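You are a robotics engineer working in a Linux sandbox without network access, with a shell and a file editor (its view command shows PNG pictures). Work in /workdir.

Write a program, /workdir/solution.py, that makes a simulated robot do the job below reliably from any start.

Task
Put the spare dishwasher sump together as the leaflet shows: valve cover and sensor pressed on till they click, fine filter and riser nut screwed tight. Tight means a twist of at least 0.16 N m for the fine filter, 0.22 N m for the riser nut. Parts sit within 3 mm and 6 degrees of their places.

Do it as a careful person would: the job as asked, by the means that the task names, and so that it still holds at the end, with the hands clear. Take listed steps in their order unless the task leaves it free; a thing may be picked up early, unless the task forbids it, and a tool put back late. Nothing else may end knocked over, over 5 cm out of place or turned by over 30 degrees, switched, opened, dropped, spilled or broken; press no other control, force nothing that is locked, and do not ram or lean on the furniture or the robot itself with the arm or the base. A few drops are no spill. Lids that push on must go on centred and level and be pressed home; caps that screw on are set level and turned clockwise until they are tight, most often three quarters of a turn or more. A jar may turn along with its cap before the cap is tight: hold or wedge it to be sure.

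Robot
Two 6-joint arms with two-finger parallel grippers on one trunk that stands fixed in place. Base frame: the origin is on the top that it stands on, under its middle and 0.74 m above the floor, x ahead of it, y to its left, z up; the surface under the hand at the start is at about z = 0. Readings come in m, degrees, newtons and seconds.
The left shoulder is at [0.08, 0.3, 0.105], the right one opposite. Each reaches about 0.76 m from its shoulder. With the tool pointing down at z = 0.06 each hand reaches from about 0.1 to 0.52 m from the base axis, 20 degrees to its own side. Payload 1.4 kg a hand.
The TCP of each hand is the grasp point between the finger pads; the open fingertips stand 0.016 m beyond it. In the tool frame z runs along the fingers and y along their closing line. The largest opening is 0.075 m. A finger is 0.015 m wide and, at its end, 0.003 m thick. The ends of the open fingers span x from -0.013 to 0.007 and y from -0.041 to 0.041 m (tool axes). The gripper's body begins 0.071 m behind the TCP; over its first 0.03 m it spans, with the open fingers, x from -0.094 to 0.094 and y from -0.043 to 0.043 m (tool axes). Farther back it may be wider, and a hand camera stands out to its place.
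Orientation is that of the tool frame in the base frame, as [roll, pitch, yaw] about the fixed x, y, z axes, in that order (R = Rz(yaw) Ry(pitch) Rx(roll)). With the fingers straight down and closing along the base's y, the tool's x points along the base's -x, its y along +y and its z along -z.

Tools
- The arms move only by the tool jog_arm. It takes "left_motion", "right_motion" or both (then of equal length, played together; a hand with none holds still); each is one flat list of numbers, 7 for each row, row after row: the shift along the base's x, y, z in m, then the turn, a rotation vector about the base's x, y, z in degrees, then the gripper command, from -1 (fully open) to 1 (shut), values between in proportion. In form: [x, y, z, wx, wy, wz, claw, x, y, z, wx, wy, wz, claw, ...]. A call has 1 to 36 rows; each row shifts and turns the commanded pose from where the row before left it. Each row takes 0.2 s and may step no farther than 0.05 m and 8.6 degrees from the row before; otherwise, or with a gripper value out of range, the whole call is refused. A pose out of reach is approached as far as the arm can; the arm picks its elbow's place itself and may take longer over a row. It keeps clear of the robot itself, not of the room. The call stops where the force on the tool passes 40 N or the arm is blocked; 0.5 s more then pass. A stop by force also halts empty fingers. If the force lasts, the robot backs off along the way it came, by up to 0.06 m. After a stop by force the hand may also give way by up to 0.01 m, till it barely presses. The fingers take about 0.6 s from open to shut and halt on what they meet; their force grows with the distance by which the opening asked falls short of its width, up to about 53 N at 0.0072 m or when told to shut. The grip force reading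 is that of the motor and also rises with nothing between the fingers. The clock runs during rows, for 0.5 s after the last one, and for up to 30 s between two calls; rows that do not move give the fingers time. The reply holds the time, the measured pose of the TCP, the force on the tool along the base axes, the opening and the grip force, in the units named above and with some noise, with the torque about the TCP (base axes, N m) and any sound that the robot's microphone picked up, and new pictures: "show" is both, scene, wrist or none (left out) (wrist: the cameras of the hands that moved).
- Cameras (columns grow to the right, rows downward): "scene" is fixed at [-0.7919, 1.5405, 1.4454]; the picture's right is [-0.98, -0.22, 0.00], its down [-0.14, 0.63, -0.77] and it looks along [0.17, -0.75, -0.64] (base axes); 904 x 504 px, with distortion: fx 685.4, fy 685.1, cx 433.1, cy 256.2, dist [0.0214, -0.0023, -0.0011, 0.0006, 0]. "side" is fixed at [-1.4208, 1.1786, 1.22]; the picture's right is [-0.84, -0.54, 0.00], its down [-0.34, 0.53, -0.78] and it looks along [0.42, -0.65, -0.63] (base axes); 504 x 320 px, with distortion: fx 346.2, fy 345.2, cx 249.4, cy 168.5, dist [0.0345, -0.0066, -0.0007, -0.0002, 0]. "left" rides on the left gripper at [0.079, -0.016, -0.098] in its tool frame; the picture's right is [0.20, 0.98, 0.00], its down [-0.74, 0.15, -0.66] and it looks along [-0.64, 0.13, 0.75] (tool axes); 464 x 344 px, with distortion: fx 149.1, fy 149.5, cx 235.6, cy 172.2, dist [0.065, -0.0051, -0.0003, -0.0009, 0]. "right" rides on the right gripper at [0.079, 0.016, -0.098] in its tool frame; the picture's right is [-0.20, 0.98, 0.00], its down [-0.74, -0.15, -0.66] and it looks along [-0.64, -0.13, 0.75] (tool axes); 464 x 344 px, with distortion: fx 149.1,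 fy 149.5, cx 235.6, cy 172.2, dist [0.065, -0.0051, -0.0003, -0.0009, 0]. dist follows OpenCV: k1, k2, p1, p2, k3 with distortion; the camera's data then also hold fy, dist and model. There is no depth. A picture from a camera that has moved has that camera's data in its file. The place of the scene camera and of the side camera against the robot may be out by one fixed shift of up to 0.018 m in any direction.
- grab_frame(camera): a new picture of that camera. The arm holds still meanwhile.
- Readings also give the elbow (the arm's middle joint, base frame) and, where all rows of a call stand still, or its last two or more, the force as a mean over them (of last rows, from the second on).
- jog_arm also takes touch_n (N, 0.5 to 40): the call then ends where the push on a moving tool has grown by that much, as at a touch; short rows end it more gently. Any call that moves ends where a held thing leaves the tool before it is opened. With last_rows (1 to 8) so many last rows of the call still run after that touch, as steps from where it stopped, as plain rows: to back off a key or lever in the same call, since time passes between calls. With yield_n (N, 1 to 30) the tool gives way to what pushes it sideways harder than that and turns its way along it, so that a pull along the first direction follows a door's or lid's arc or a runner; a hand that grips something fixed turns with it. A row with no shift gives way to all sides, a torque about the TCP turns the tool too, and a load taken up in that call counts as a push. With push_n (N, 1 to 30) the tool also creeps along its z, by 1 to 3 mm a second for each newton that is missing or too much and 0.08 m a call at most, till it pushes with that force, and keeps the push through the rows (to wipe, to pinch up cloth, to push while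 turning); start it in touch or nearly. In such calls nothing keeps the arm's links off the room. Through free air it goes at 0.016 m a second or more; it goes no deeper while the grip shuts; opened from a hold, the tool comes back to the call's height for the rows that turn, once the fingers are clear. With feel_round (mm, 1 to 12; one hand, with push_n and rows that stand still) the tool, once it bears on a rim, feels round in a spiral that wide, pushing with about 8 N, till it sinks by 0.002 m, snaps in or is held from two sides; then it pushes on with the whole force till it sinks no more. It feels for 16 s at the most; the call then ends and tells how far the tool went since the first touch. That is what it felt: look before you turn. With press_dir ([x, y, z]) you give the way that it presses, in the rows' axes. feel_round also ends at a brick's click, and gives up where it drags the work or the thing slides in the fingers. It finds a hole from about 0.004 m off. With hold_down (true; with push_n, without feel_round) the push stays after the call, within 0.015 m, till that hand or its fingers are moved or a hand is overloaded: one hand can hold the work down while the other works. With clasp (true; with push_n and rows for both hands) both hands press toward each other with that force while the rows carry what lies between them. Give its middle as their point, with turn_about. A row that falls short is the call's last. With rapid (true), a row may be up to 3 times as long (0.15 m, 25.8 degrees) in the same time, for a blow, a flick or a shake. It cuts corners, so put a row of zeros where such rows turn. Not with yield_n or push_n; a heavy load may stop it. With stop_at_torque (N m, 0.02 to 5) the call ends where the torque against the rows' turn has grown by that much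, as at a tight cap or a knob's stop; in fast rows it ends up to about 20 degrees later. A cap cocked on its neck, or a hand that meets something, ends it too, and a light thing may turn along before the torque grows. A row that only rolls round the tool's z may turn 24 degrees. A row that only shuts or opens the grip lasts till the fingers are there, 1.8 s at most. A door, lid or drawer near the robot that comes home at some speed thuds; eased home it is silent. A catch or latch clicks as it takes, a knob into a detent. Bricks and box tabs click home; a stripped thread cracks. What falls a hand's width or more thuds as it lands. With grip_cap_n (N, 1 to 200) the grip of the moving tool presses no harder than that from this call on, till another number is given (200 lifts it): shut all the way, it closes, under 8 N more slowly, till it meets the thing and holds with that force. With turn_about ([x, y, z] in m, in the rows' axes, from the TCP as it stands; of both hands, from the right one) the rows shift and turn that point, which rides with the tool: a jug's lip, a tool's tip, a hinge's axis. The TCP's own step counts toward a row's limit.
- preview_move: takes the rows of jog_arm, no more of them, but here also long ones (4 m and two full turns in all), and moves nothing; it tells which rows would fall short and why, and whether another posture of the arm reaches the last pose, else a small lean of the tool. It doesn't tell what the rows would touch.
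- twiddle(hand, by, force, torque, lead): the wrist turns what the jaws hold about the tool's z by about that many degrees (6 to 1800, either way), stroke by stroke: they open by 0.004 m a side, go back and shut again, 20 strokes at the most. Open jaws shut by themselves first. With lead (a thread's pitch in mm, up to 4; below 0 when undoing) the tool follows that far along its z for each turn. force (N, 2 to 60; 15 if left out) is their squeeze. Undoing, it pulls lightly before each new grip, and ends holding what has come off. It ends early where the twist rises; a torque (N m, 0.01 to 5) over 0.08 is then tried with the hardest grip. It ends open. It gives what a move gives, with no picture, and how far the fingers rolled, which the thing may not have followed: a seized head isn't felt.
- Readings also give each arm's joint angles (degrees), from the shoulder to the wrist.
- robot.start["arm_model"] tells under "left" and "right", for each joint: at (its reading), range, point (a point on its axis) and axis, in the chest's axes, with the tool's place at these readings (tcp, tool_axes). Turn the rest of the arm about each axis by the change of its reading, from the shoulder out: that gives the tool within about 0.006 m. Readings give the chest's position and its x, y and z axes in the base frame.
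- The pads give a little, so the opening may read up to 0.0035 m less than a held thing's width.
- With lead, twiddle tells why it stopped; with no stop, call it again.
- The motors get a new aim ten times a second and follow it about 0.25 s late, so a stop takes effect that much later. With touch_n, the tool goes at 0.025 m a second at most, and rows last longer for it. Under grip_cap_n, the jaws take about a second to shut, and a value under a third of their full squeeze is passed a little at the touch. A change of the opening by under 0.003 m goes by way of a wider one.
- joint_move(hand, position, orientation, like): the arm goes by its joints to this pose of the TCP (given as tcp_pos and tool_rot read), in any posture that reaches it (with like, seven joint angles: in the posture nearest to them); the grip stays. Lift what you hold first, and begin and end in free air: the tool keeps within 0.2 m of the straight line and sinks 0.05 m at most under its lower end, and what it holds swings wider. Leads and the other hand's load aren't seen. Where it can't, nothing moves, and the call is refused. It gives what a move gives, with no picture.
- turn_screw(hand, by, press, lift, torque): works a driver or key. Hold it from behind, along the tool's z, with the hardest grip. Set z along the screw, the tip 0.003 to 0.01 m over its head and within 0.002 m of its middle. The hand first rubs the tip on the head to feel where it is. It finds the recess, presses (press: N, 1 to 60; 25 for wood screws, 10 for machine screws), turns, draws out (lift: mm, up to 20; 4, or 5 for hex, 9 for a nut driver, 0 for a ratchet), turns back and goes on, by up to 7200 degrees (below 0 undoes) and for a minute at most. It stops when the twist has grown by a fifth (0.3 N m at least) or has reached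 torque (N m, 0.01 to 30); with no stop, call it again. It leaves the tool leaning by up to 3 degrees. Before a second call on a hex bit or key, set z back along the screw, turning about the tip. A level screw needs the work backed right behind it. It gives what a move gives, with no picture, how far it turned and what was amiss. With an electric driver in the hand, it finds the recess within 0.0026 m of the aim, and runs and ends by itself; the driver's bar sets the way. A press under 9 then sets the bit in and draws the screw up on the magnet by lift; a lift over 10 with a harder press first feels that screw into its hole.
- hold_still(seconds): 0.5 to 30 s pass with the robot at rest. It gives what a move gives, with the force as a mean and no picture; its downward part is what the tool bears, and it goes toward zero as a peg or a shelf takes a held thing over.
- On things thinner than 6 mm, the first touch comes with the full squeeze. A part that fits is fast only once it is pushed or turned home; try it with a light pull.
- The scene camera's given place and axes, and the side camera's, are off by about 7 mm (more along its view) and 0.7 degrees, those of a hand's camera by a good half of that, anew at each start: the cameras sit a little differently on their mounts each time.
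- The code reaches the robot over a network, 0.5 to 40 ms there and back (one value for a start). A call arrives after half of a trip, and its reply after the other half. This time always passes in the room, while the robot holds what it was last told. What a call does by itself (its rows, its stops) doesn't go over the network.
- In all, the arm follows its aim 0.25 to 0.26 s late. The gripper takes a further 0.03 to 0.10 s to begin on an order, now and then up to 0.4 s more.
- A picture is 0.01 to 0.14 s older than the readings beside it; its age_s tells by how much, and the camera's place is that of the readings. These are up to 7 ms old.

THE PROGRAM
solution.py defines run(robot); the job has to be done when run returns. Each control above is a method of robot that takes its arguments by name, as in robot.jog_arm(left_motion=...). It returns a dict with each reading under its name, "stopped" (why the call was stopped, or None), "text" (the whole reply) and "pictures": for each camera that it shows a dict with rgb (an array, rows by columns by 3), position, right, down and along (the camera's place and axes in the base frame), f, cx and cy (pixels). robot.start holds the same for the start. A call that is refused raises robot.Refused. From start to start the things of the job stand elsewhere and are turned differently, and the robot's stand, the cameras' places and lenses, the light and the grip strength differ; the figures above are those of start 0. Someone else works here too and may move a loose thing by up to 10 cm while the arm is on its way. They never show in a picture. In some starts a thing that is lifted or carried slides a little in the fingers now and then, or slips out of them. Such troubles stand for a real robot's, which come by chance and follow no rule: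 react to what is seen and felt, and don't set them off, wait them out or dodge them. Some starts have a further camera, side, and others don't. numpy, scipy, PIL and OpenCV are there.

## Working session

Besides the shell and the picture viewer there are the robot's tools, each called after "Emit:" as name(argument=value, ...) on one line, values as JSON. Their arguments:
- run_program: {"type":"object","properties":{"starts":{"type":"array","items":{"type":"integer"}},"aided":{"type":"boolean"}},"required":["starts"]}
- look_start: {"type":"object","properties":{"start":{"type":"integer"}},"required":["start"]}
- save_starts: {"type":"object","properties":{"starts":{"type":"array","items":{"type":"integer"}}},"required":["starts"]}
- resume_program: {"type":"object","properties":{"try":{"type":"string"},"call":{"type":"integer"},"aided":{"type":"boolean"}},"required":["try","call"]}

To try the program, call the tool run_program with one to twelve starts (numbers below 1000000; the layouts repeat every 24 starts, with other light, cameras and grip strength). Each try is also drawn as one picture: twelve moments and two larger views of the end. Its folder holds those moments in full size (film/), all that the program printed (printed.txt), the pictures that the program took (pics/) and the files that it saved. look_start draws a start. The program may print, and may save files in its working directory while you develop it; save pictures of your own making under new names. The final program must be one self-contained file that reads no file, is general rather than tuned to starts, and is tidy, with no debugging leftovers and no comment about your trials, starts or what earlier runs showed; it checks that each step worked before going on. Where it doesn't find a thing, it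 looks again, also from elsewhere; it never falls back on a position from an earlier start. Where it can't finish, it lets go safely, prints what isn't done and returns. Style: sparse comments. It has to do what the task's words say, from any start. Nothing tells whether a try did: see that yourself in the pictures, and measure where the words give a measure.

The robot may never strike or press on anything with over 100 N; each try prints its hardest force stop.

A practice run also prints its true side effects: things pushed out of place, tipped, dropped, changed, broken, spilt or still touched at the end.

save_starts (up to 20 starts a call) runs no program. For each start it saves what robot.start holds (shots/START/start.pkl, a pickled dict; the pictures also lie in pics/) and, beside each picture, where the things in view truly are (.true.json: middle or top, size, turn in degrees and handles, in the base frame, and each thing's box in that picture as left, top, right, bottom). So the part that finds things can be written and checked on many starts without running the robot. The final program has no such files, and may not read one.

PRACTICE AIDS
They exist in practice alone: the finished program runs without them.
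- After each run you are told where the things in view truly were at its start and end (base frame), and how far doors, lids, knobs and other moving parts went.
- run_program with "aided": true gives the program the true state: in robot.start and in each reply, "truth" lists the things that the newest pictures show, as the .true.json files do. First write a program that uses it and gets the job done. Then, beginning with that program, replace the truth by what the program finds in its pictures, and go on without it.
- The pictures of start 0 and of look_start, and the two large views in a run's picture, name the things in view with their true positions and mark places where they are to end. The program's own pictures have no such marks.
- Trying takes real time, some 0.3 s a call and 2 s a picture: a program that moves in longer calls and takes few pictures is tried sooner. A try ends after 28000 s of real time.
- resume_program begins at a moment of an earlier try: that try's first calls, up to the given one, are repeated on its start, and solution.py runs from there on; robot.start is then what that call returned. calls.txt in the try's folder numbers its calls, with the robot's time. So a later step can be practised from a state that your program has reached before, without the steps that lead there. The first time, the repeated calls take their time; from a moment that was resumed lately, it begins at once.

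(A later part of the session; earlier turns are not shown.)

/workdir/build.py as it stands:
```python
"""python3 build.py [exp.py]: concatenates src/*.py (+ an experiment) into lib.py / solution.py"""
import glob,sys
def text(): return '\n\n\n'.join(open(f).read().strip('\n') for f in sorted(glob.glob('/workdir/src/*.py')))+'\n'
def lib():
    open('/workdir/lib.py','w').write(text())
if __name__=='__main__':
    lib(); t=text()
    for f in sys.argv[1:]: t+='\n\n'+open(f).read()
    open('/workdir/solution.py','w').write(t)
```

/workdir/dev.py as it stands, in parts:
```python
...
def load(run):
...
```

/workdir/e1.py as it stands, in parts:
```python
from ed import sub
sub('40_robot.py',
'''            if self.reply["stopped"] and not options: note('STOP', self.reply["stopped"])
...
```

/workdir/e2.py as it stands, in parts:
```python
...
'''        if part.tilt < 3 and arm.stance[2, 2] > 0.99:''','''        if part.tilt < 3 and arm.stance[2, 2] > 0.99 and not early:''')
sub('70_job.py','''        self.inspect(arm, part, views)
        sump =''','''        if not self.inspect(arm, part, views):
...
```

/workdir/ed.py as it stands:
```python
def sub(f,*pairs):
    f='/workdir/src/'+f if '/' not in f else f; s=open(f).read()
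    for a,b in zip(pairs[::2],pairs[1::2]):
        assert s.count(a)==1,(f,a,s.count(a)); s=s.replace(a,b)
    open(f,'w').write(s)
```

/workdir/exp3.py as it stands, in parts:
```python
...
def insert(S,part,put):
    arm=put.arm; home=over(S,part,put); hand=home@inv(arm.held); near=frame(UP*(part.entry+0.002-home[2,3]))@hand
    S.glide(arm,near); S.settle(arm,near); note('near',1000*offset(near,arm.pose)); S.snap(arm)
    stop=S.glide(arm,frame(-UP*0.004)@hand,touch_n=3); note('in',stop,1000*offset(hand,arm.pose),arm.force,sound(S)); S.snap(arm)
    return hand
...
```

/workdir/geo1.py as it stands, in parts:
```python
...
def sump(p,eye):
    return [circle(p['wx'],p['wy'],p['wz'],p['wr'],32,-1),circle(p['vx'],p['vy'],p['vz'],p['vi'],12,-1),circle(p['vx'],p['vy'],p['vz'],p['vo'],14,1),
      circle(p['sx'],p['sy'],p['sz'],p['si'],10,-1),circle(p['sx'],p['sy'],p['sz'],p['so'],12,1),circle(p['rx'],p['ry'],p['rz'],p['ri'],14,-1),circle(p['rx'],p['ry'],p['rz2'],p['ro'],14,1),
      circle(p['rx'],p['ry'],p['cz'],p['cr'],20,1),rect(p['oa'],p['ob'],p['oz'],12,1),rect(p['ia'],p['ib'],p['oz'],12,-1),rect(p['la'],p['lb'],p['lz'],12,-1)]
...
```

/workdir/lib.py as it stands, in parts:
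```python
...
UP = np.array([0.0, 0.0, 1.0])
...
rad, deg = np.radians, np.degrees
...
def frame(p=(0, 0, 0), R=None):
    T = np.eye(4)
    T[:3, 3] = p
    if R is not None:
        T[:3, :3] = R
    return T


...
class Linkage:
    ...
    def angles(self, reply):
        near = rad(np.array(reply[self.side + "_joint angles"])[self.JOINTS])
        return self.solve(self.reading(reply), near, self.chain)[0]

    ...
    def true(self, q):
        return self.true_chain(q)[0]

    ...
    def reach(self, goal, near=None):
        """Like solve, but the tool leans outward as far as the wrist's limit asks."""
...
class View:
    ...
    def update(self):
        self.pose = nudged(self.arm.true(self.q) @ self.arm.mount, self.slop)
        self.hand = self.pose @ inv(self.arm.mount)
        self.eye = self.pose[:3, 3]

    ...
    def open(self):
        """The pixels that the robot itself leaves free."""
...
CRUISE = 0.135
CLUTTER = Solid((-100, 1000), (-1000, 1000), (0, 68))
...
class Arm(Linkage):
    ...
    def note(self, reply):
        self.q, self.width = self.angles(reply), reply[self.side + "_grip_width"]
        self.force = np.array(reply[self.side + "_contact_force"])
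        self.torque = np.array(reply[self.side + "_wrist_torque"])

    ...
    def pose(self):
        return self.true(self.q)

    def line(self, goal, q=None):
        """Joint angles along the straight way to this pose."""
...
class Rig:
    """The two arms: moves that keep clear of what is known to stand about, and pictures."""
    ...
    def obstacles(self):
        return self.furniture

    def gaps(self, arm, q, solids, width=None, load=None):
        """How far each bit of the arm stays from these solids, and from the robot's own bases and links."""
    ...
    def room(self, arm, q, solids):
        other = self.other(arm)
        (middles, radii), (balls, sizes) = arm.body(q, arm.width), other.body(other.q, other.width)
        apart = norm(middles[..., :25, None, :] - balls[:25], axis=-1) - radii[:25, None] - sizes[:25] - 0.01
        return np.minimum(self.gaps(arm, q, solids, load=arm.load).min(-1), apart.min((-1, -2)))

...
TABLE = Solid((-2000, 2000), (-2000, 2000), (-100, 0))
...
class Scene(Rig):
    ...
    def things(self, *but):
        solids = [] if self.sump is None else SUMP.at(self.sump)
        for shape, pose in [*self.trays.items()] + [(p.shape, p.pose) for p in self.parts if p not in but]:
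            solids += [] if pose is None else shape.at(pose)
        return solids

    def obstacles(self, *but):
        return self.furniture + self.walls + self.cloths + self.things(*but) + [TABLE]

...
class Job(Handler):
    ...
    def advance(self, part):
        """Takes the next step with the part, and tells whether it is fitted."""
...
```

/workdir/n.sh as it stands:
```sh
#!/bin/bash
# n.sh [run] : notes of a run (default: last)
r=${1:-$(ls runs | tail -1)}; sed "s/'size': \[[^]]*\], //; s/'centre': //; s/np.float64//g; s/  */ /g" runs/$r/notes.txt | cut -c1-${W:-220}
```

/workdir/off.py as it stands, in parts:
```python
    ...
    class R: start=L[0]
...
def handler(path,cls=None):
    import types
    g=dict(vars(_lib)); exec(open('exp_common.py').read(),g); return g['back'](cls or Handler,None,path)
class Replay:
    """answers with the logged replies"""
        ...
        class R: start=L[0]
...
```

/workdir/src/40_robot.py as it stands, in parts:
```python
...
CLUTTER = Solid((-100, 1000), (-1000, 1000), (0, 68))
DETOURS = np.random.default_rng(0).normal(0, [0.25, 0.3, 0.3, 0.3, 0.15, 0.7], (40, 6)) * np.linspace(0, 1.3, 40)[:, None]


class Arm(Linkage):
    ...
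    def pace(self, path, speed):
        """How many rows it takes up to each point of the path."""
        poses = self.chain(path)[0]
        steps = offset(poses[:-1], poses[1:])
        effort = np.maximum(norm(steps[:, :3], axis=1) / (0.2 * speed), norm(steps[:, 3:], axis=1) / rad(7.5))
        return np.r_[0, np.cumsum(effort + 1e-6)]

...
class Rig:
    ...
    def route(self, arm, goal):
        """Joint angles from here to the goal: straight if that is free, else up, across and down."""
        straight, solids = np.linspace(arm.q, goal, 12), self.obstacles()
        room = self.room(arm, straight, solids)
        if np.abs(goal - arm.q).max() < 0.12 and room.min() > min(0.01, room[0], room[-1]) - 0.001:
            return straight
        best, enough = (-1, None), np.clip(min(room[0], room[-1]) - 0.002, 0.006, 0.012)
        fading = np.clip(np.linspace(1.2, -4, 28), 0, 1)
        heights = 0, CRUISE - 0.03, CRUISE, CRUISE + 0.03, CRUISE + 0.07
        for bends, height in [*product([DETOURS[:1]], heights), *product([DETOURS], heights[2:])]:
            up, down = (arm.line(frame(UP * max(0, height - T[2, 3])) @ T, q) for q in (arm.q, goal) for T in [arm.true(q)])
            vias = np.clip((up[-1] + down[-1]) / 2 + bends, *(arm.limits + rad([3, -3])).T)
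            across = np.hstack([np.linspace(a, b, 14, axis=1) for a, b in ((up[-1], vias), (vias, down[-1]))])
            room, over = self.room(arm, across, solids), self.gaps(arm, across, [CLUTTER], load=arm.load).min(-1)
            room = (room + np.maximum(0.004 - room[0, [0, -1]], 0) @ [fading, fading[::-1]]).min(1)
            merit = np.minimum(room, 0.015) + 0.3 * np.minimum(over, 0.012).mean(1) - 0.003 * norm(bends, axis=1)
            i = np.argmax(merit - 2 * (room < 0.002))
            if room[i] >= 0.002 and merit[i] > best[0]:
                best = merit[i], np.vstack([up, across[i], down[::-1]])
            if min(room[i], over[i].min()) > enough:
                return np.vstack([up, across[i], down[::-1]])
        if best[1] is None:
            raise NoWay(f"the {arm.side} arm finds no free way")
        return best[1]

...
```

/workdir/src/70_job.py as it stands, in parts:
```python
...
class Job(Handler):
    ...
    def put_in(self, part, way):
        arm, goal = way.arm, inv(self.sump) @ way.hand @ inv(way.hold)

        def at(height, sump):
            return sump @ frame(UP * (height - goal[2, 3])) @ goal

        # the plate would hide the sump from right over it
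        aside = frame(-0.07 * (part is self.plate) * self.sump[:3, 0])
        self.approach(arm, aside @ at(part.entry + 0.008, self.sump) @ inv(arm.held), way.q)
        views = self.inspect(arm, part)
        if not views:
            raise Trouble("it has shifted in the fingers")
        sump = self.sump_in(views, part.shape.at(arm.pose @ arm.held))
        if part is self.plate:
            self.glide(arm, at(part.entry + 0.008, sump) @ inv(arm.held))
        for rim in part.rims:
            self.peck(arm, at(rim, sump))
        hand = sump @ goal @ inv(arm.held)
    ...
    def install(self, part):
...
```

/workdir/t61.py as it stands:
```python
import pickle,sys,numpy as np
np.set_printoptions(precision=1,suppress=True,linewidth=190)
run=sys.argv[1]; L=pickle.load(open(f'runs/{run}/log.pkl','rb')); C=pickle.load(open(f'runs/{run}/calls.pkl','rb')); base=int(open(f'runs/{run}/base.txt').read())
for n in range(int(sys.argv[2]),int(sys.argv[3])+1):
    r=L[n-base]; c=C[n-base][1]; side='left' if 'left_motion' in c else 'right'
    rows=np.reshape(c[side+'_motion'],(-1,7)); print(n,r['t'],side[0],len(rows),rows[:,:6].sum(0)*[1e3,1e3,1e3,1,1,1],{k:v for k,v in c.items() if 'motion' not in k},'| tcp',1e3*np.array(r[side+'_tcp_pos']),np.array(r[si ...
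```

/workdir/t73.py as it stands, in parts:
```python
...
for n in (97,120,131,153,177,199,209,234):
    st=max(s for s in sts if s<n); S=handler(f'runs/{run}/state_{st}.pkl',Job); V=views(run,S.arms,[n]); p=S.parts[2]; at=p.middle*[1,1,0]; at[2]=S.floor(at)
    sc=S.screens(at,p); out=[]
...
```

```bash
cd /workdir && sed -n 80,140p off.py; ls runs/033_start101/*.pkl runs/033_start122/*.pkl runs/033_start110/*.pkl | tr '\n' ' '; cat t30.py
```

```text
def overlay(v,items,P,half=0.03,px=500):
    im,f=crop(v,P,half,px)
    for (shape,pose,*scr),col in zip(items,[(0,255,0),(255,0,0),(0,255,255),(255,0,255)]*3):
        dots(im,f(visible_edges(shape,pose,v,scr[0] if scr else ())[1][:,:3]),col)
    return label(im,v.i)
def handler(path,cls=None):
    import types
    g=dict(vars(_lib)); exec(open('exp_common.py').read(),g); return g['back'](cls or Handler,None,path)
class Replay:
    """answers with the logged replies"""
    class Refused(Exception): pass
    def __init__(s,run): s.L=pickle.load(open(f'runs/{run}/log.pkl','rb')); s.start=s.L[0]; s.i=0
    def jog_arm(s,**k): s.i+=1; return s.L[s.i]
def plan_view(S,extra=(),out='v/a.png',z=0.01,lo=(-0.15,-0.75),hi=(0.7,0.75),step=0.0012,views=None):
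    grid=lattice(lo,hi,step,z); im=top_view(views or S.views,grid)[0].clip(0,255).astype(np.uint8)[...,::-1].copy()
    for sol,col in ((S.walls,(255,0,255)),(S.cloths,(0,255,255)),(S.things()+S.furniture,(0,255,0))):
        m=np.zeros(grid.shape[:2],bool)
        for h in (0.002,0.013,0.03): m|=gap(sol,grid*[1,1,0]+UP*h)<0
        im[m&~morphed(m,-1)]=col
    for P,r in extra:
        for p,rr in zip(P,r): cv2.circle(im,(int((p[1]-lo[1])/step),int((p[0]-lo[0])/step)),max(1,int(rr/step)),(255,255,0),1)
    im=np.ascontiguousarray(im[::-1,::-1]); cv2.imwrite(out,im); return im
SURVEYS=['008_start24','026_start25','008_start26','024_start27','025_start28','024_start29','008_start30','025_start31','025_start32','025_start33','025_start34','026_start35','026_start36','026_start37','008_start38','026_start39','026_start40','008_start41']+['026_start%d'%n for n in range(42,48)]
def surv(run,cls=None):
    """the scene of a run's survey, calibrated, with sump roughly known; S.truth"""
    f=f'runs/{run}/surv.pkl'
    if not os.path.exists(f):
        L=pickle.load(open(f'runs/{run}/log.pkl','rb')); st=sorted(int(s.split('_')[-1][:-4]) for s in glob.glob(f'runs/{run}/state_*.pkl'))
        L=L[:st[0]+1] if st and not run.startswith('008') else L
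        class R: start=L[0]
        S=Scene(R); S.views=[View(a,S.arms,r) for r in L for a in S.arms if a.side in r.get('pictures',{})]
        c=f'runs/{run}/cal.pkl'
        if not os.path.exists(c):
            calibrate(S.arms,S.views[:20],True); [v.update() for v in S.views]; calibrate(S.arms,S.views,False); pickle.dump(([a.errors for a in S.arms],[v.slop for v in S.views]),open(c,'wb'))
        E,sl=pickle.load(open(c,'rb'))
        for a,e in zip(S.arms,E): a.errors=e
        for v,s in zip(S.views,sl): v.slop=s; v.update()
        sump=fit(SUMP,search(SUMP,S.views[:20]),S.views[4:20],ON_TABLE).pose
        pickle.dump((L,E,sl,sump),open(f,'wb'))
    L,E,sl,sump=pickle.load(open(f,'rb'))
    class R: start=L[0]
    S=(cls or Job)(R); S.views=[]
    for a,e in zip(S.arms,E): a.errors=e; a.note(L[-1])
    for i,r in enumerate(L):
        for a in S.arms:
            if a.side in r.get('pictures',{}): S.views.append(View(a,S.arms,r)); S.views[-1].i=i
    for v,s in zip(S.views,sl): v.slop=s; v.update()
    S.sump=sump; S.truth=truth(L); S.first={}
    for r in L[::-1]:
        for t in r.get('truth',[]): S.first[t['name']]=t
    return S
def charted(n,cls=None):
    run=SURVEYS[n]; S=surv(run,cls); P,S.sump,T,H=pickle.load(open(f'runs/{run}/chart.pkl','rb'))
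    for p,x in zip(S.parts,P): p.pose=x
    S.trays={t:x for (p,t),x in zip(TRAYS,T)}
    def make(x): o=Heap.__new__(Heap); o.__dict__.update(x); return o
    S.walls,S.cloths=[make(H[0])],[make(h) for h in H[1:]]; S.shift=(np.array(S.truth['spare sump unit']['centre'])-carry(S.sump,[0.0155,0,0.041]))*[1,1,0]
    S.where=lambda p: np.array(S.truth[p.name]['centre'])-S.shift
    return S
runs/033_start101/calls.pkl runs/033_start101/log.pkl runs/033_start101/state_107.pkl runs/033_start101/state_126.pkl runs/033_start101/state_146.pkl runs/033_start101/state_173.pkl runs/033_start101/state_179.pkl runs/033_start101/state_203.pkl runs/033_start101/state_218.pkl runs/033_start101/state_226.pkl runs/033_start101/state_250.pkl runs/033_start101/state_270.pkl runs/033_start101/state_295.pkl runs/033_start101/state_377.pkl runs/033_start101/state_399.pkl runs/033_start101/state_422.pkl runs/033_start101/state_443.pkl runs/033_start101/state_462.pkl runs/033_start101/state_50.pkl runs/033_start101/state_72.pkl runs/033_start101/state_77.pkl runs/033_start101/state_95.pkl runs/033_start110/calls.pkl runs/033_start110/log.pkl runs/033_start110/state_108.pkl runs/033_start110/state_122.pkl runs/033_start110/state_127.pkl runs/033_start110/state_150.pkl runs/033_start110/state_175.pkl runs/033_start110/state_199.pkl runs/033_start110/state_216.pkl runs/033_start110/state_222.pkl runs/033_start110/state_239.pkl runs/033_start110/state_263.pkl runs/033_start110/state_269.pkl runs/033_start110/state_277.pkl runs/033_start110/state_294.pkl runs/033_start110/state_313.pkl runs/033_start110/state_332.pkl runs/033_start110/state_361.pkl runs/033_start110/state_436.pkl runs/033_start110/state_468.pkl runs/033_start110/state_48.pkl runs/033_start110/state_489.pkl runs/033_start110/state_506.pkl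 runs/033_start110/state_531.pkl runs/033_start110/state_72.pkl runs/033_start122/calls.pkl runs/033_start122/log.pkl runs/033_start122/state_114.pkl runs/033_start122/state_133.pkl runs/033_start122/state_141.pkl runs/033_start122/state_155.pkl runs/033_start122/state_161.pkl runs/033_start122/state_169.pkl runs/033_start122/state_181.pkl runs/033_start122/state_188.pkl runs/033_start122/state_205.pkl runs/033_start122/state_222.pkl runs/033_start122/state_242.pkl runs/033_start122/state_257.pkl runs/033_start122/state_278.pkl runs/033_start122/state_347.pkl runs/033_start122/state_372.pkl runs/033_start122/state_390.pkl runs/033_start122/state_404.pkl runs/033_start122/state_417.pkl runs/033_start122/state_436.pkl runs/033_start122/state_451.pkl runs/033_start122/state_470.pkl runs/033_start122/state_48.pkl runs/033_start122/state_66.pkl runs/033_start122/state_71.pkl runs/033_start122/state_81.pkl runs/033_start122/state_93.pkl from off import *
import lib; np.set_printoptions(precision=0)
class Done(Exception): pass
def pick(s,part,way,slide=np.zeros(3)): s.got=(way,slide); raise Done
Job.pick=pick
for n in map(int,sys.argv[1:]):
    S=charted(n); out=[]
    for p in S.parts:
        if p.pose is None: out.append(p.name.split()[1][:4]+':none'); continue
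        t0=time.time(); cov=S.covered(p); plan=None if cov else S.plan(p); nm=p.name.split()[1][:4]
        if plan is None:
            try: S.extract(p)
            except Done: w,sl=S.got; out.append(f"{nm}:{'COV' if cov else 'EXTR'}({w.arm.side[0]} c{w.cost:.1f} o{1000*w.opening:.0f} yaw{deg(hand_yaw(w.hand)):.0f} p{deg(np.arcsin(w.hand[2,0])):.0f} {1000*sl[:2]} {time.time()-t0:.0f}s)")
            except Trouble as e: out.append(f'{nm}:IMPOSSIBLE')
        else: out.append(f"{nm}:{plan[0].arm.side[0]}{'' if plan[2] else '+'}{price(plan):.1f}")
        p.pose,p.done=S.sump@p.home,True
    print(n,*out,flush=True)
```

```bash
cd /workdir && cat > t80.py <<'E'
import pickle,glob,sys,numpy as np
for d in sorted(sum([glob.glob(f'runs/{p}_*') for p in sys.argv[1:]],[])):
    L=pickle.load(open(d+'/log.pkl','rb')); C=pickle.load(open(d+'/calls.pkl','rb')); out=[]
    for n in range(1,len(L)):
        for k in C[n][1]:
            if 'motion' in k:
                s=k.split('_')[0]; z=L[n-1][s+'_tcp_pos'][2]+np.cumsum(np.reshape(C[n][1][k],(-1,7))[:,2])
                odd='out of reach' in L[n]['text']
                if z.max()>0.27 and L[n-1][s+'_tcp_pos'][2]<0.27 or odd: out.append(f"{n}:{z.max():.2f}"+'!'*odd)
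    print(d[5:],*out)
E
python3 t80.py 030 032 033
cat > t81.py <<'E'
# replay from a state and record the route problems
from off import *
import lib,copy
run,st,upto=sys.argv[1],int(sys.argv[2]),int(sys.argv[3])
S=handler(f'runs/{run}/state_{st}.pkl',Job); R=Replay(run); R.i=st; S.robot=R; S.reply=R.L[st]
for a in S.arms: a.note(R.L[st])
class Done(Exception): pass
_route=Rig.route
def route(s,arm,goal):
    if R.i>=upto:
        r,rep=s.robot,s.reply; s.robot=s.reply=None; s.aim=(None,None); pickle.dump((s.arms.index(arm),goal,[(a.__dict__) for a in s.arms],[(p.pose) for p in s.parts]),open(f'route_{run}_{upto}.pkl','wb')); raise Done
    return _route(s,arm,goal)
Rig.route=route
try:
    for p in S.parts:
        while not p.done: p.done=S.advance(p)
except Done: print('saved',R.i)
E
python3 t81.py 033_start101 77 93; python3 t81.py 033_start122 71 79;  W=200 ./n.sh 033_start122 | awk '$1>=155 && $1<=206';  W=200 ./n.sh 033_start110 | awk '$1>=263 && $1<=295'
```

```text
030_start87
030_start88
030_start90
030_start91
030_start93
030_start94
030_start95 91:0.31
030_start98 92:0.64! 95:0.29! 101:0.29!
032_start100 317:0.54
032_start102 146:0.63
032_start103
032_start105
032_start106 42:0.63
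032_start109
032_start120
032_start97 97:0.57
033_start101 94:0.58!
033_start110
033_start111 124:0.33
033_start113
033_start116
033_start122 80:0.58!
033_start124 26:0.32 280:0.54
033_start144
saved 93
saved 79
155 sump 0.95 [-0.8 0.5 -0.6 2.6 2. -2. ]
155 place valve cover 0.93 [ 0.6 -0.3 1.4 0.3 -0.5 0. ] {[0.249, 0.143, 0.053], 'tilt': 0} 0.96
155 KEEP
159 press [ 0.8 -0.5 -2.6 -12.7 -6.2 5.8] [ 1. 1.5 11.1] snap
161 sump 0.95 [-0.8 -0.5 -0.7 2. 1.4 -5.1]
161 place valve cover 0.92 [ 0.6 0.2 -0.3 0.1 -1.2 0. ] {[0.249, 0.143, 0.051], 'tilt': 0} 0.95
161 KEEP
163 hover sieve plate 0.78 [-1. -1.3 0.1 -0.5 0.8 3.2]
165 down [ 0.2 -0.5 -0.9 1.6 -2.8 -1.7]
166 grip 0.0093 58.9 [-0.2 -0.6 -0.6 -0.9 -2.4 -2.1]
168 inhand 0.91 [ -0.2 -0.2 -0.1 -15.7 -0.9 -3.3] 0.0093 (array([ 6.2, 1.2, -0.6]), 5)
169 STOP stopped in row 9 (left hand): the held thing left the tool; the commanded pose is now the measured one
169 TROUBLE sieve plate it has slipped out of the fingers
169 KEEP
175 find_sump 0.85 [ 0.1 0.3 -0.4 1.9 -0.1 -1.3]
181 find sieve plate (array([291.7, 486.8, 25. ]), (4.8382050239309695))
181 KEEP
183 hover sieve plate 0.83 [-0.6 -0.3 -0.4 0.3 1. 2.1]
185 down [-0.2 0.5 0.7 1. 0.5 -0.1]
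186 grip 0.0095 58.7 [ 0. 0.2 0.9 1.1 0.6 -0.1]
188 inhand 0.9 [ -0.2 -0. 0.1 -20.4 -0.5 -0.5] 0.0095 (array([5.8, 1.5, 0.2]), 5)
188 TROUBLE sieve plate the left arm finds no free way
188 KEEP
191 inhand 0.84 [-0.1 -0.1 -0. 8.7 -0.4 -0.8] 0.0095 (array([6.5, 2.5, 0.1]), 5)
193 setdown [ 1.2 1.1 0.7 3.2 -2.6 4.8] sieve plate {[0.276, 0.399, 0.031], 'tilt': 5}
201 find sieve plate (array([270.5, 395.4, 25.7]), (0.6604486897075467))
205 find_sump 0.8 [-0.5 -0.8 -0.1 -0.6 0.2 -5.9]
205 KEEP
263 sump 0.94 [-0.7 0.7 -0.2 1.8 0.6 -3.5]
263 place valve cover 0.9 [ 0.3 -0.4 1.7 -7.6 0.4 0.1] {[0.276, 0.151, 0.053], 'tilt': 0} 0.96
263 KEEP
267 press [ 0. -0.1 -2.1 -12.3 -8.5 -0.3] [ 0.7 0.5 11.2] snap
269 sump 0.92 [-0.9 -0.5 -0.2 0.8 1.1 -5.2]
269 place valve cover 0.85 [ 0.5 0.4 -0.2 0.1 -0.7 0. ] {[0.277, 0.151, 0.051], 'tilt': 0} 0.95
269 KEEP
271 hover sieve plate 0.81 [-1.2 0.1 0.2 0.1 0.8 4.5]
274 down [-0.5 -0.2 -0.6 -1.1 -3.2 0. ]
275 grip 0.0095 59.1 [-0.3 -0.7 0.2 0.9 3.9 -0.3]
277 inhand 0.81 [ -0.3 -0.1 -0.2 -21.8 -5.5 -1.8] 0.0095 (array([ 4.6, -6.4, 0.4]), 4)
277 TROUBLE sieve plate the left arm does not reach
277 KEEP
280 inhand 0.42 [ 0.9 -0.3 9.8 2. 52.7 -5.4] 0.009 (array([ 3.1, -5.4, -2. ]), 11)
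282 setdown [-1.1 1. 2.8 -0.9 -8. 4.6] sieve plate {[0.278, 0.391, 0.031], 'tilt': 4}
290 find sieve plate (array([274.9, 398.7, 25.8]), (0.9443139296096227))
294 find_sump 0.92 [-0.2 -0.9 -0.2 1.8 -0.6 -6.3]
294 KEEP
```

```bash
cd /workdir && python3 t81.py 033_start122 181 188; cat > t82.py <<'E'
from off import *
import lib
def problem(run,st,upto):
    S=handler(f'runs/{run}/state_{st}.pkl',Job); i,goal,A,P=pickle.load(open(f'route_{run}_{upto}.pkl','rb'))
    for a,d in zip(S.arms,A): a.__dict__.update(d)
    for p,x in zip(S.parts,P): p.pose=x
    return S,S.arms[i],goal
def why(S,arm,q):
    out={}
    for nm,sol in dict(furn=S.furniture,wall=S.walls,cloth=S.cloths,things=S.things(),table=[TABLE]).items():
        g=S.gaps(arm,q,sol,load=arm.load); out[nm]=(round(1000*g.min()),*np.unravel_index(g.argmin(),g.shape))
    return {k:tuple(map(int,v)) for k,v in out.items()}
if __name__=='__main__':
  for run,st,upto in (('033_start101',77,93),('033_start122',71,79),('033_start122',181,188)):
    S,arm,goal=problem(run,st,upto); print(run,deg(arm.q),deg(goal),arm.pose[:3,3],arm.true(goal)[:3,3],'room',S.room(arm,np.array([arm.q,goal]),S.obstacles()))
    for height in (0, CRUISE - 0.03, CRUISE, CRUISE + 0.03, CRUISE + 0.07):
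        up, down = (arm.line(frame(UP * max(0, height - T[2, 3])) @ T, q) for q in (arm.q, goal) for T in [arm.true(q)])
        across=np.linspace(up[-1],down[-1],28)
        print(height,arm.true(up[-1])[:3,3],arm.true(down[-1])[:3,3],round(1000*S.room(arm,across,S.obstacles()).min()),why(S,arm,across),round(1000*S.gaps(arm, across, [CLUTTER], load=arm.load).min()))
    try:
        t0=time.time(); p=S.route(arm,goal); print('zmax',arm.true(p)[:,2,3].max(),'elbow',deg(p[:,2].min()),time.time()-t0)
    except Trouble as e: print(e)
E
python3 t82.py
```

```text
saved 188
033_start101 [20.8 38.6 73.8 67.  75.1 97.1] [54.1 47.6 51.1 79.7 74.8 97.4] [ 0.4 -0.1  0. ] [0.3 0.1 0.1] room [0. 0.]
0 [ 0.4 -0.1  0. ] [0.3 0.1 0.1] -52 {'furn': (80, 27, 220), 'wall': (-52, 8, 0), 'cloth': (74, 0, 1), 'things': (-9, 24, 149), 'table': (29, 0, 179)} -34
0.10500000000000001 [ 0.4 -0.1  0.1] [0.3 0.1 0.1] -52 {'furn': (81, 27, 220), 'wall': (-52, 8, 0), 'cloth': (77, 0, 1), 'things': (6, 22, 199), 'table': (81, 27, 220)} 19
0.135 [ 0.4 -0.1  0.1] [0.3 0.1 0.1] -40 {'furn': (82, 27, 222), 'wall': (-40, 9, 0), 'cloth': (82, 27, 222), 'things': (34, 21, 195), 'table': (82, 27, 222)} 48
0.165 [ 0.4 -0.1  0.2] [0.3 0.1 0.2] -31 {'furn': (82, 27, 220), 'wall': (-31, 9, 0), 'cloth': (82, 27, 220), 'things': (56, 23, 199), 'table': (82, 27, 220)} 67
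0.20500000000000002 [ 0.4 -0.1  0.2] [0.3 0.1 0.1] -18 {'furn': (81, 27, 222), 'wall': (-18, 8, 0), 'cloth': (81, 27, 222), 'things': (52, 23, 199), 'table': (81, 27, 222)} 59
zmax 0.5833455887839889 elbow 17.0 0.7044830322265625
033_start122 [21.7 33.7 78.  61.1 97.2 36. ] [65.2 49.2 43.8 75.8 90.1  6.1] [ 0.4 -0.1  0. ] [0.2 0.1 0.1] room [0. 0.]
0 [ 0.4 -0.1  0. ] [0.2 0.1 0.1] -42 {'furn': (35, 27, 222), 'wall': (-42, 5, 0), 'cloth': (35, 27, 222), 'things': (-10, 22, 37), 'table': (27, 0, 173)} -34
0.10500000000000001 [ 0.4 -0.1  0.1] [0.2 0.1 0.1] -42 {'furn': (36, 27, 220), 'wall': (-42, 5, 0), 'cloth': (36, 27, 220), 'things': (7, 24, 193), 'table': (36, 27, 220)} 19
0.135 [ 0.4 -0.1  0.1] [0.2 0.1 0.1] -39 {'furn': (34, 27, 222), 'wall': (-39, 4, 0), 'cloth': (34, 27, 222), 'things': (16, 24, 193), 'table': (34, 27, 222)} 25
0.165 [ 0.4 -0.1  0.2] [0.2 0.1 0.1] -28 {'furn': (33, 27, 222), 'wall': (-28, 5, 0), 'cloth': (33, 27, 222), 'things': (33, 27, 222), 'table': (33, 27, 222)} 33
0.20500000000000002 [ 0.4 -0.1  0.2] [0.2 0.1 0.1] -19 {'furn': (34, 27, 222), 'wall': (-19, 5, 0), 'cloth': (34, 27, 222), 'things': (21, 24, 193), 'table': (34, 27, 222)} 25
zmax 0.6025624507758368 elbow 17.0 1.1504619121551514
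033_start122 [-50.6   4.4 112.4  48.5  81.8 -26.4] [-29.6  -4.5 119.5  58.9  77.  -91.3] [0.3 0.5 0.1] [0.3 0.4 0.1] room [-0.  0.]
0 [0.3 0.5 0.1] [0.3 0.4 0.1] -16 {'furn': (81, 19, 199), 'wall': (89, 14, 199), 'cloth': (-16, 0, 183), 'things': (23, 6, 181), 'table': (35, 0, 183)} -33
0.10500000000000001 [0.3 0.5 0.1] [0.3 0.4 0.1] 15 {'furn': (89, 14, 199), 'wall': (89, 14, 199), 'cloth': (15, 0, 183), 'things': (50, 27, 175), 'table': (80, 0, 183)} 12
0.135 [0.3 0.5 0.1] [0.3 0.4 0.1] 45 {'furn': (89, 14, 199), 'wall': (89, 14, 199), 'cloth': (45, 0, 183), 'things': (67, 27, 175), 'table': (89, 14, 199)} 42
0.165 [0.3 0.5 0.2] [0.3 0.4 0.2] 75 {'furn': (89, 14, 199), 'wall': (89, 14, 199), 'cloth': (75, 0, 183), 'things': (89, 14, 199), 'table': (89, 14, 199)} 72
0.20500000000000002 [0.3 0.5 0.2] [0.3 0.4 0.2] 76 {'furn': (76, 0, 248), 'wall': (76, 0, 248), 'cloth': (76, 0, 248), 'things': (76, 0, 248), 'table': (76, 0, 248)} 76
zmax 0.10554652552732255 elbow 103.56966909422327 0.05499529838562012
```

```bash
cd /workdir && python3 - <<'E'
s=open('t81.py').read()
s=s.replace("        while not p.done: p.done=S.advance(p)","        p.done or S.install(p)").replace("s.aim=(None,None); ","")
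s=s.replace("class Done(Exception)","class Done(BaseException)")
open('t81.py','w').write(s)
E
python3 t81.py 033_start122 161 188; python3 - <<'E'
import sys; sys.path.insert(0,'/workdir')
from t82 import *
np.set_printoptions(precision=3)
S,arm,goal=problem('033_start122',181,188); print(deg(arm.q),deg(goal),arm.pose[:3,3],arm.true(goal)[:3,3],'room',S.room(arm,np.array([arm.q,goal]),S.obstacles()),why(S,arm,np.array([arm.q,goal])))
for height in (0, CRUISE - 0.03, CRUISE, CRUISE + 0.03, CRUISE + 0.07):
    up, down = (arm.line(frame(UP * max(0, height - T[2, 3])) @ T, q) for q in (arm.q, goal) for T in [arm.true(q)])
    across=np.linspace(up[-1],down[-1],28)
    print(height,arm.true(up[-1])[:3,3],arm.true(down[-1])[:3,3],round(1000*S.room(arm,across,S.obstacles()).min()),why(S,arm,across),round(1000*S.gaps(arm, across, [CLUTTER], load=arm.load).min()))
E
python3 t61.py 033_start122 166 171;python3 t61.py 033_start110 105 110
```

```text
sieve plate: it has slipped out of the fingers
saved 188
[-50.6   4.4 112.4  48.5  81.8 -26.4] [ 62.3  30.2  76.   67.8 104.   90.8] [0.3 0.5 0.1] [ 0.3 -0.1  0.1] room [-0. -0.] {'furn': (81, 1, 254), 'wall': (81, 1, 254), 'cloth': (-16, 0, 183), 'things': (-7, 1, 179), 'table': (35, 0, 183)}
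0 [0.3 0.5 0.1] [ 0.3 -0.1  0.1] -60 {'furn': (81, 27, 254), 'wall': (-60, 13, 0), 'cloth': (-16, 0, 183), 'things': (-7, 27, 179), 'table': (34, 3, 183)} -34
0.10500000000000001 [0.3 0.5 0.1] [ 0.3 -0.1  0.1] -60 {'furn': (81, 27, 254), 'wall': (-60, 13, 0), 'cloth': (15, 1, 183), 'things': (13, 27, 179), 'table': (78, 18, 175)} 10
0.135 [0.3 0.5 0.1] [ 0.3 -0.1  0.1] -60 {'furn': (81, 27, 254), 'wall': (-60, 13, 0), 'cloth': (45, 3, 183), 'things': (43, 27, 179), 'table': (81, 27, 254)} 41
0.165 [0.3 0.5 0.2] [ 0.3 -0.1  0.2] -56 {'furn': (81, 4, 248), 'wall': (-56, 13, 175), 'cloth': (74, 4, 183), 'things': (74, 27, 183), 'table': (81, 4, 248)} 71
0.20500000000000002 [0.3 0.5 0.2] [ 0.3 -0.1  0.2] -56 {'furn': (70, 3, 248), 'wall': (-56, 13, 175), 'cloth': (70, 3, 248), 'things': (70, 3, 248), 'table': (70, 3, 248)} 70
166 305.5 l 2 [0. 0. 0. 0. 0. 0.] {'grip_cap_n': 60} | tcp [281.8 530.7  43.4] [-179.8   17.8 -147.7] F [-0.1 -0.3  1.6] w 9.3/0.0 58.9  
167 307.0 l 5 [-1.2  1.1 32.1  0.   0.   0. ] {} | tcp [278.6 530.1  68.4] [-179.6   16.8 -147.6] F [-0.2 -0.1 -1.6] w 9.3/0.0 59.1  
168 307.8 l 1 [0. 0. 0. 0. 0. 0.] {'show': 'wrist'} | tcp [278.7 530.1  68.4] [-179.6   16.8 -147.6] F [ 0.5 -1.2 -2.9] w 9.3/0.0 58.9  
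169 310.1 l 18 [ 16.1 -90.1   6.4   5.7   2.8 -93.7] {} | tcp [280.5 501.5 117.6] [177.1  15.  179.2] F [-0.1 -1.1 -1.7] w 0.0/0.0 42.0 stopped in row 9 (left hand): the held thing left the tool;  
170 311.4 l 4 [0. 0. 0. 0. 0. 0.] {} | tcp [280.5 501.3 117.5] [177.2  14.9 179.1] F [-1.2 -0.6 -0.2] w 0.0/0.0 41.8  
171 312.6 l 2 [0. 0. 0. 0. 0. 0.] {} | tcp [281.  501.7 118.1] [177.1  14.9 179.1] F [-0.6  0.4  0.3] w 10.1/9.0 0.1  
105 212.2 l 1 [-1.  -1.   0.8 -0.2 -0.1  0. ] {} | tcp [318.2 108.3  73.5] [179.7   3.1  55.8] F [ 0.3 -0.8  0.4] w 44.7/44.5 0.2  
106 213.1 l 1 [-0.1  0.2  1.6 -0.1  0.1 -0. ] {} | tcp [318.2 109.1  73.8] [179.7   3.3  56. ] F [ 1.8 -2.   0.5] w 44.7/44.5 0.1  
107 214.8 l 2 [0. 0. 0. 0. 0. 0.] {'grip_cap_n': 12} | tcp [317.8 108.7  75.6] [179.6   3.5  56. ] F [-0.2  0.9  0.5] w 32.3/0.0 14.7  
108 216.7 l 5 [-0.   0.6 32.1 -0.  -0.   0. ] {} | tcp [317.3 109.  105.1] [179.9   3.4  55.9] F [ 2.1 -1.8  0.6] w 20.9/0.0 0.1 stopped in row 5 (left hand): the held thing left the tool;  
109 218.0 l 4 [0. 0. 0. 0. 0. 0.] {} | tcp [317.6 109.5 105. ] [179.9   3.4  56.1] F [ 1.1 -0.6  0.4] w 0.0/0.0 0.1  
110 219.2 l 2 [0. 0. 0. 0. 0. 0.] {} | tcp [317.  108.7 104.9] [179.9   3.4  56. ] F [ 0.5 -0.4  0.8] w 9.9/9.0 0.0  
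```

```bash
cd /workdir && cp -r src src_ctx13 && python3 - <<'E'
from ed import sub
sub('40_robot.py','''DETOURS = np.random.default_rng(0).normal(0, [0.25, 0.3, 0.3, 0.3, 0.15, 0.7], (40, 6)) * np.linspace(0, 1.3, 40)[:, None]
''','''# Changes of the joint angles midway along a route: the arm drawn in more and more, then an assortment.
DETOURS = np.vstack([np.outer(np.linspace(0, 0.75, 6), [0, -1, 1, 0, 0, 0]),
                     np.random.default_rng(0).normal([0, -0.2, 0.1, 0, 0, 0], [0.2, 0.2, 0.2, 0.25, 0.15, 0.7], (30, 6))])
''',
'''        fading = np.clip(np.linspace(1.2, -4, 28), 0, 1)
''','''        fading, bulge = np.clip(np.linspace(1.2, -4, 28), 0, 1), np.interp(range(28), [0, 8, 19, 27], [0, 1, 1, 0])
        low, high = np.maximum(arm.limits[:, 0] + rad(3), [-9, -9, 0.7, -9, -9, -9]), arm.limits[:, 1] - rad(3)
''',
'''            vias = np.clip((up[-1] + down[-1]) / 2 + bends, *(arm.limits + rad([3, -3])).T)
            across = np.hstack([np.linspace(a, b, 14, axis=1) for a, b in ((up[-1], vias), (vias, down[-1]))])
''','''            direct = np.linspace(up[-1], down[-1], 28)
            across = np.clip(direct + bulge[:, None] * bends[:, None], np.minimum(low, direct), np.maximum(high, direct))
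''')
E
cat > t83.py <<'E'
from t82 import *
import re
np.set_printoptions(precision=2)
src=open('src_ctx13/40_robot.py').read(); g=dict(vars(lib)); exec(src,g); old=g['Rig'].route
def score(S,arm,f,goal):
    t0=time.time()
    try: p=f(S,arm,goal)
    except Exception as e: return (-99,0,0,0,0,time.time()-t0)
    t=time.time()-t0; mid=p[len(p)//5:-len(p)//5]
    return round(1000*S.room(arm,mid,S.obstacles()).min()),round(1000*S.gaps(arm,mid,[CLUTTER],load=arm.load).min()),round(1000*arm.true(p)[:,2,3].max()),round(deg(p[:,2].min())),round(arm.pace(p,0.2)[-1]),round(t,1)
for run,st,upto in (('033_start101',77,93),('033_start122',71,79),('033_start122',181,188)):
    S,arm,goal=problem(run,st,upto); print(run,upto,score(S,arm,old,goal),score(S,arm,Rig.route,goal))
tot=[]
for d in sorted(sum([glob.glob(f'runs/{p}_*') for p in sys.argv[1:]],[])):
    L=pickle.load(open(d+'/log.pkl','rb')); C=pickle.load(open(d+'/calls.pkl','rb')); sts=sorted(int(s.split('_')[-1][:-4]) for s in glob.glob(d+'/state_*.pkl')); n=20; cur=None
    while n<len(L)-1:
        n+=1; ks=[k for k in C[n][1] if 'motion' in k]
        if len(ks)!=1 or len(C[n][1])>1 or len(C[n][1][ks[0]])<7*14: continue
        m=n
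        while len(C[m][1].get(ks[0],[]))==7*36: m+=1
        st=max([s for s in sts if s<n] or sts[:1])
        if cur!=st: S=handler(f'{d}/state_{st}.pkl',Job); cur=st
        for a in S.arms: a.note(L[n-1]); a.load=None
        arm=S.arms[ks[0][0]=='r']; goal=arm.angles(L[m])
        a,b=score(S,arm,old,goal),score(S,arm,Rig.route,goal); tot.append(a+b)
        if a[:5]!=b[:5] and (min(a[0],b[0])<8 or max(a[2],b[2])>270): print(d[5:],n,a,b,flush=True)
        n=m
tot=np.array(tot); print(len(tot),tot.mean(0))
E
python3 t83.py 032 033 030_start98
```

```text
033_start101 93 (8, 49, 583, 17, 38, 0.8) (12, 49, 214, 45, 14, 0.7)
033_start122 79 (8, 67, 603, 17, 36, 1.2) (8, 49, 209, 33, 16, 0.7)
033_start122 188 (-99, 0, 0, 0, 0, 1.8191258907318115) (20, 42, 165, 58, 20, 0.7)
032_start100 24 (26, 64, 239, 48, 17, 0.5) (18, 89, 303, 48, 16, 0.5)
032_start100 317 (44, 77, 556, 46, 33, 0.6) (22, 53, 159, 65, 11, 0.6)
032_start102 146 (18, 87, 653, 38, 46, 1.6) (14, 50, 271, 64, 27, 0.7)
032_start102 363 (1, 23, 209, 96, 18, 1.4) (11, 32, 162, 107, 16, 1.3)
032_start106 42 (14, 104, 624, 17, 37, 1.2) (22, 73, 196, 36, 14, 0.5)
032_start106 450 (6, 22, 106, 78, 17, 0.0) (6, 21, 106, 78, 17, 0.1)
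032_start109 187 (7, 72, 220, 77, 14, 0.1) (7, 71, 220, 77, 14, 0.1)
032_start97 39 (2, 39, 206, 52, 23, 1.5) (19, 26, 167, 56, 20, 0.6)
032_start97 41 (22, 72, 241, 52, 24, 1.4) (22, 68, 294, 56, 19, 0.5)
032_start97 97 (19, 48, 566, 45, 35, 0.6) (18, 48, 312, 50, 19, 0.6)
033_start101 79 (2, 70, 205, 55, 14, 1.3) (2, 70, 218, 55, 14, 1.2)
033_start110 224 (18, 50, 264, 66, 24, 0.6) (18, 50, 281, 66, 21, 0.5)
033_start110 501 (3, 9, 205, 76, 16, 1.4) (9, 17, 183, 82, 15, 1.3)
033_start111 124 (22, 50, 328, 62, 18, 0.5) (29, 50, 283, 64, 18, 0.5)
033_start116 441 (23, 61, 233, 56, 14, 0.5) (17, 82, 291, 56, 13, 0.5)
033_start122 445 (11, 11, 142, 84, 17, 1.6) (1, 1, 289, 79, 24, 1.5)
033_start124 26 (11, 85, 325, 27, 17, 1.4) (22, 63, 170, 51, 12, 0.6)
033_start124 280 (40, 76, 560, 45, 33, 0.7) (19, 54, 159, 64, 11, 0.6)
745 [ 29.1  38.8 160.   82.5  17.6   0.1  29.2  38.4 158.1  82.8  17.5   0.1]
```

```bash
cd /workdir && cat > t84.py <<'E'
from off import *
import lib
np.set_printoptions(precision=3)
run,st='033_start110',269
S=handler(f'runs/{run}/state_{st}.pkl',Job); R=Replay(run); R.i=st; S.robot=R; S.reply=R.L[st]
for a in S.arms: a.note(R.L[st])
ap=Rig.approach
def approach(s,arm,pose,near):
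    q,f=arm.reach(pose,near); print(R.i,arm.side,pose[:3,3],deg(near),deg(q),f); return ap(s,arm,pose,near)
Rig.approach=approach
print(deg(S.arms[0].limits).T)
try: S.advance(S.plate)
except Trouble as e: print(e)
E
python3 t84.py
```

```text
[[-148.  -88.   14.  -88.    2. -118.]
 [ 173.  118.  175.   88.  178.  118.]]
269 left [0.3 0.5 0.1] [-34.4  28.7  89.   64.6  89.9  -4.2] [-34.3  27.3  83.7  71.3  89.9  -4.2] True
277 left [0.2 0.2 0.1] [ 27.6  -8.4 120.2  66.4  90.3 113.6] [ 37.2 -24.3 126.3  75.5  90.9 123.1] False
the left arm does not reach
```

```bash
cd /workdir && python3 - <<'E'
from ed import sub
sub('70_job.py','''        # the plate would hide the sump from right over it
        aside = frame(-0.07 * (part is self.plate) * self.sump[:3, 0])
        self.approach(arm, aside @ at(part.entry + 0.008, self.sump) @ inv(arm.held), way.q)
''','''        lookout = at(part.entry + 0.008, self.sump) @ inv(arm.held)
        if part is self.plate:
            # the plate would hide the sump from right over it
            aside = arm.reach(frame(-0.07 * self.sump[:3, 0]) @ lookout, way.q)[0]
            lookout = arm.true(np.clip(aside, *(arm.limits + rad([3, -3])).T))
        self.approach(arm, lookout, way.q)
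''')
E
W=220 ./n.sh 033_start110 | awk '$1>=48 && $1<=130'
```

```text
48 spot fine filter 0 [ 167. -102. 0.] 0.86 0.87 0.9999
48 spot coarse strainer 0 [110. 9. 0.] 0.79 0.71 0.9998
48 spot riser nut 0 [ 311. -246. 0.] 0.88 0.85 0.9996
48 spot riser seal 0 [197. 381. 4.] 0.71 0.95 0.9992
48 spot valve cover 0 [ 443. -198. 0.] 0.94 0.99 0.9999
48 spot water sensor 0 [446. -24. 0.] 0.88 0.98 -0.04524
48 spot valve ball 0 [ 428. -102. 0.] 0.72 0.96 1
48 KEEP
50 hover riser seal 0.76 [-0.6 -0.1 0.1 -0.1 -0.1 -0. ]
56 down [-1.6 -0.1 -2.8 -1.8 8.9 1.6]
58 grip 0.0068 38.8 [ 0. -0.8 0.1 2.8 0.1 0.2]
60 inhand 0.88 [-0.1 0.4 -2. 93.6 98.8 -4.5] 0.0068 (array([ 2.8, -5.5, -0.4]), 13)
62 inhand 0.89 [ 0.9 -0.7 -1.1 49.1 31.3 3. ] 0.0066 (array([-0.1, -8.6, -0.9]), 17)
62 sump 0.92 [-1.1 0.5 -0.3 1.5 0.8 -3. ]
67 in [-1.7 1.4 1.2 -4.4 4.9 -0.9] [0.6 0.2 1.3]
68 draw [ 0.2 1.4 -1.8 4.3 4.8 3.4] [-2.2 2.5 2.2]
72 sump 0.9 [-1.2 0.2 -0.2 2.4 0.1 -3.2]
72 place riser seal 0.79 [ -0.5 0.6 23.8 -185.1 -298.6 -1.9] {[0.319, 0.111, 0.08], 'tilt': 24} 0.91
72 KEEP
76 press [ 2.2 -1.9 22.9 -12.5 -21.9 4.7] [-1. 1. 0.9] 
78 sump 0.95 [-0. -0.7 0.3 -1.1 0.5 -1. ]
78 place riser seal 0.86 [ -0.1 1.1 20. -135.7 -106. 1.9] {[0.32, 0.111, 0.079], 'tilt': 17} 0.93
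84 press [ 0.3 -1.1 3.3 -1.8 -3. -2.9] [-0.1 0.4 -0.2] 
86 sump 0.97 [-0. -0.5 0.1 -0. 1.2 0. ]
86 place riser seal 0.88 [ 0.1 0.3 2.7 -6. 3.2 0. ] {[0.321, 0.111, 0.057], 'tilt': 0} 0.79
92 press [ 0.6 -0.2 3.3 -3.3 -7.9 -3.8] [ 2.9 -1.9 -0.2] 
94 sump 0.98 [-0.1 -0. 0.3 0.2 1.5 0.5]
94 place riser seal 0.96 [ -0.8 0.3 3.5 -16. -46.6 0. ] {[0.321, 0.111, 0.057], 'tilt': 0} 0.82
94 extract 0.5264 0.04451 -124.5 [0. 0. 0.]
96 hover riser seal 0.78 [ 1.2 0.2 0.1 -0.1 0. -1.2]
102 down [ 1. -0.4 -2.1 -1.9 0.2 3.6]
107 grip 0.0323 14.7 [ 0.3 -0.3 -0.4 5.9 -0.7 -3.6]
108 STOP stopped in row 5 (left hand): the held thing left the tool; the commanded pose is now the measured one
108 TROUBLE riser seal it has slipped out of the fingers
108 KEEP
114 find_sump 0.95 [ 0.1 0. 0.5 -3.2 0.7 2.8]
122 sump 0.95 [-0. 0.4 -0.1 2.4 -0.5 1.2]
122 place riser seal 0.83 [ 0.1 -0.1 4.8 45.6 18.1 -0. ] {[0.321, 0.111, 0.057], 'tilt': 0} 0.73
122 find riser seal (array([322.6, 117.1, 62.3]), (2.6765963773581536))
122 KEEP
125 press [-0.1 0.4 0.6 3.4 -3.8 -0.8] [-0.1 -0.1 1. ] 
127 sump 0.98 [-0.7 -0.6 -0.2 -0.6 0.4 -1.7]
127 place riser seal 0.93 [ -0.8 -0.1 3.8 13.4 -49.4 0.5] {[0.321, 0.111, 0.057], 'tilt': 0} 0.79
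127 KEEP
130 hover valve ball 0.89 [-0.3 -0.3 -0. 0. -0. -0. ]
```

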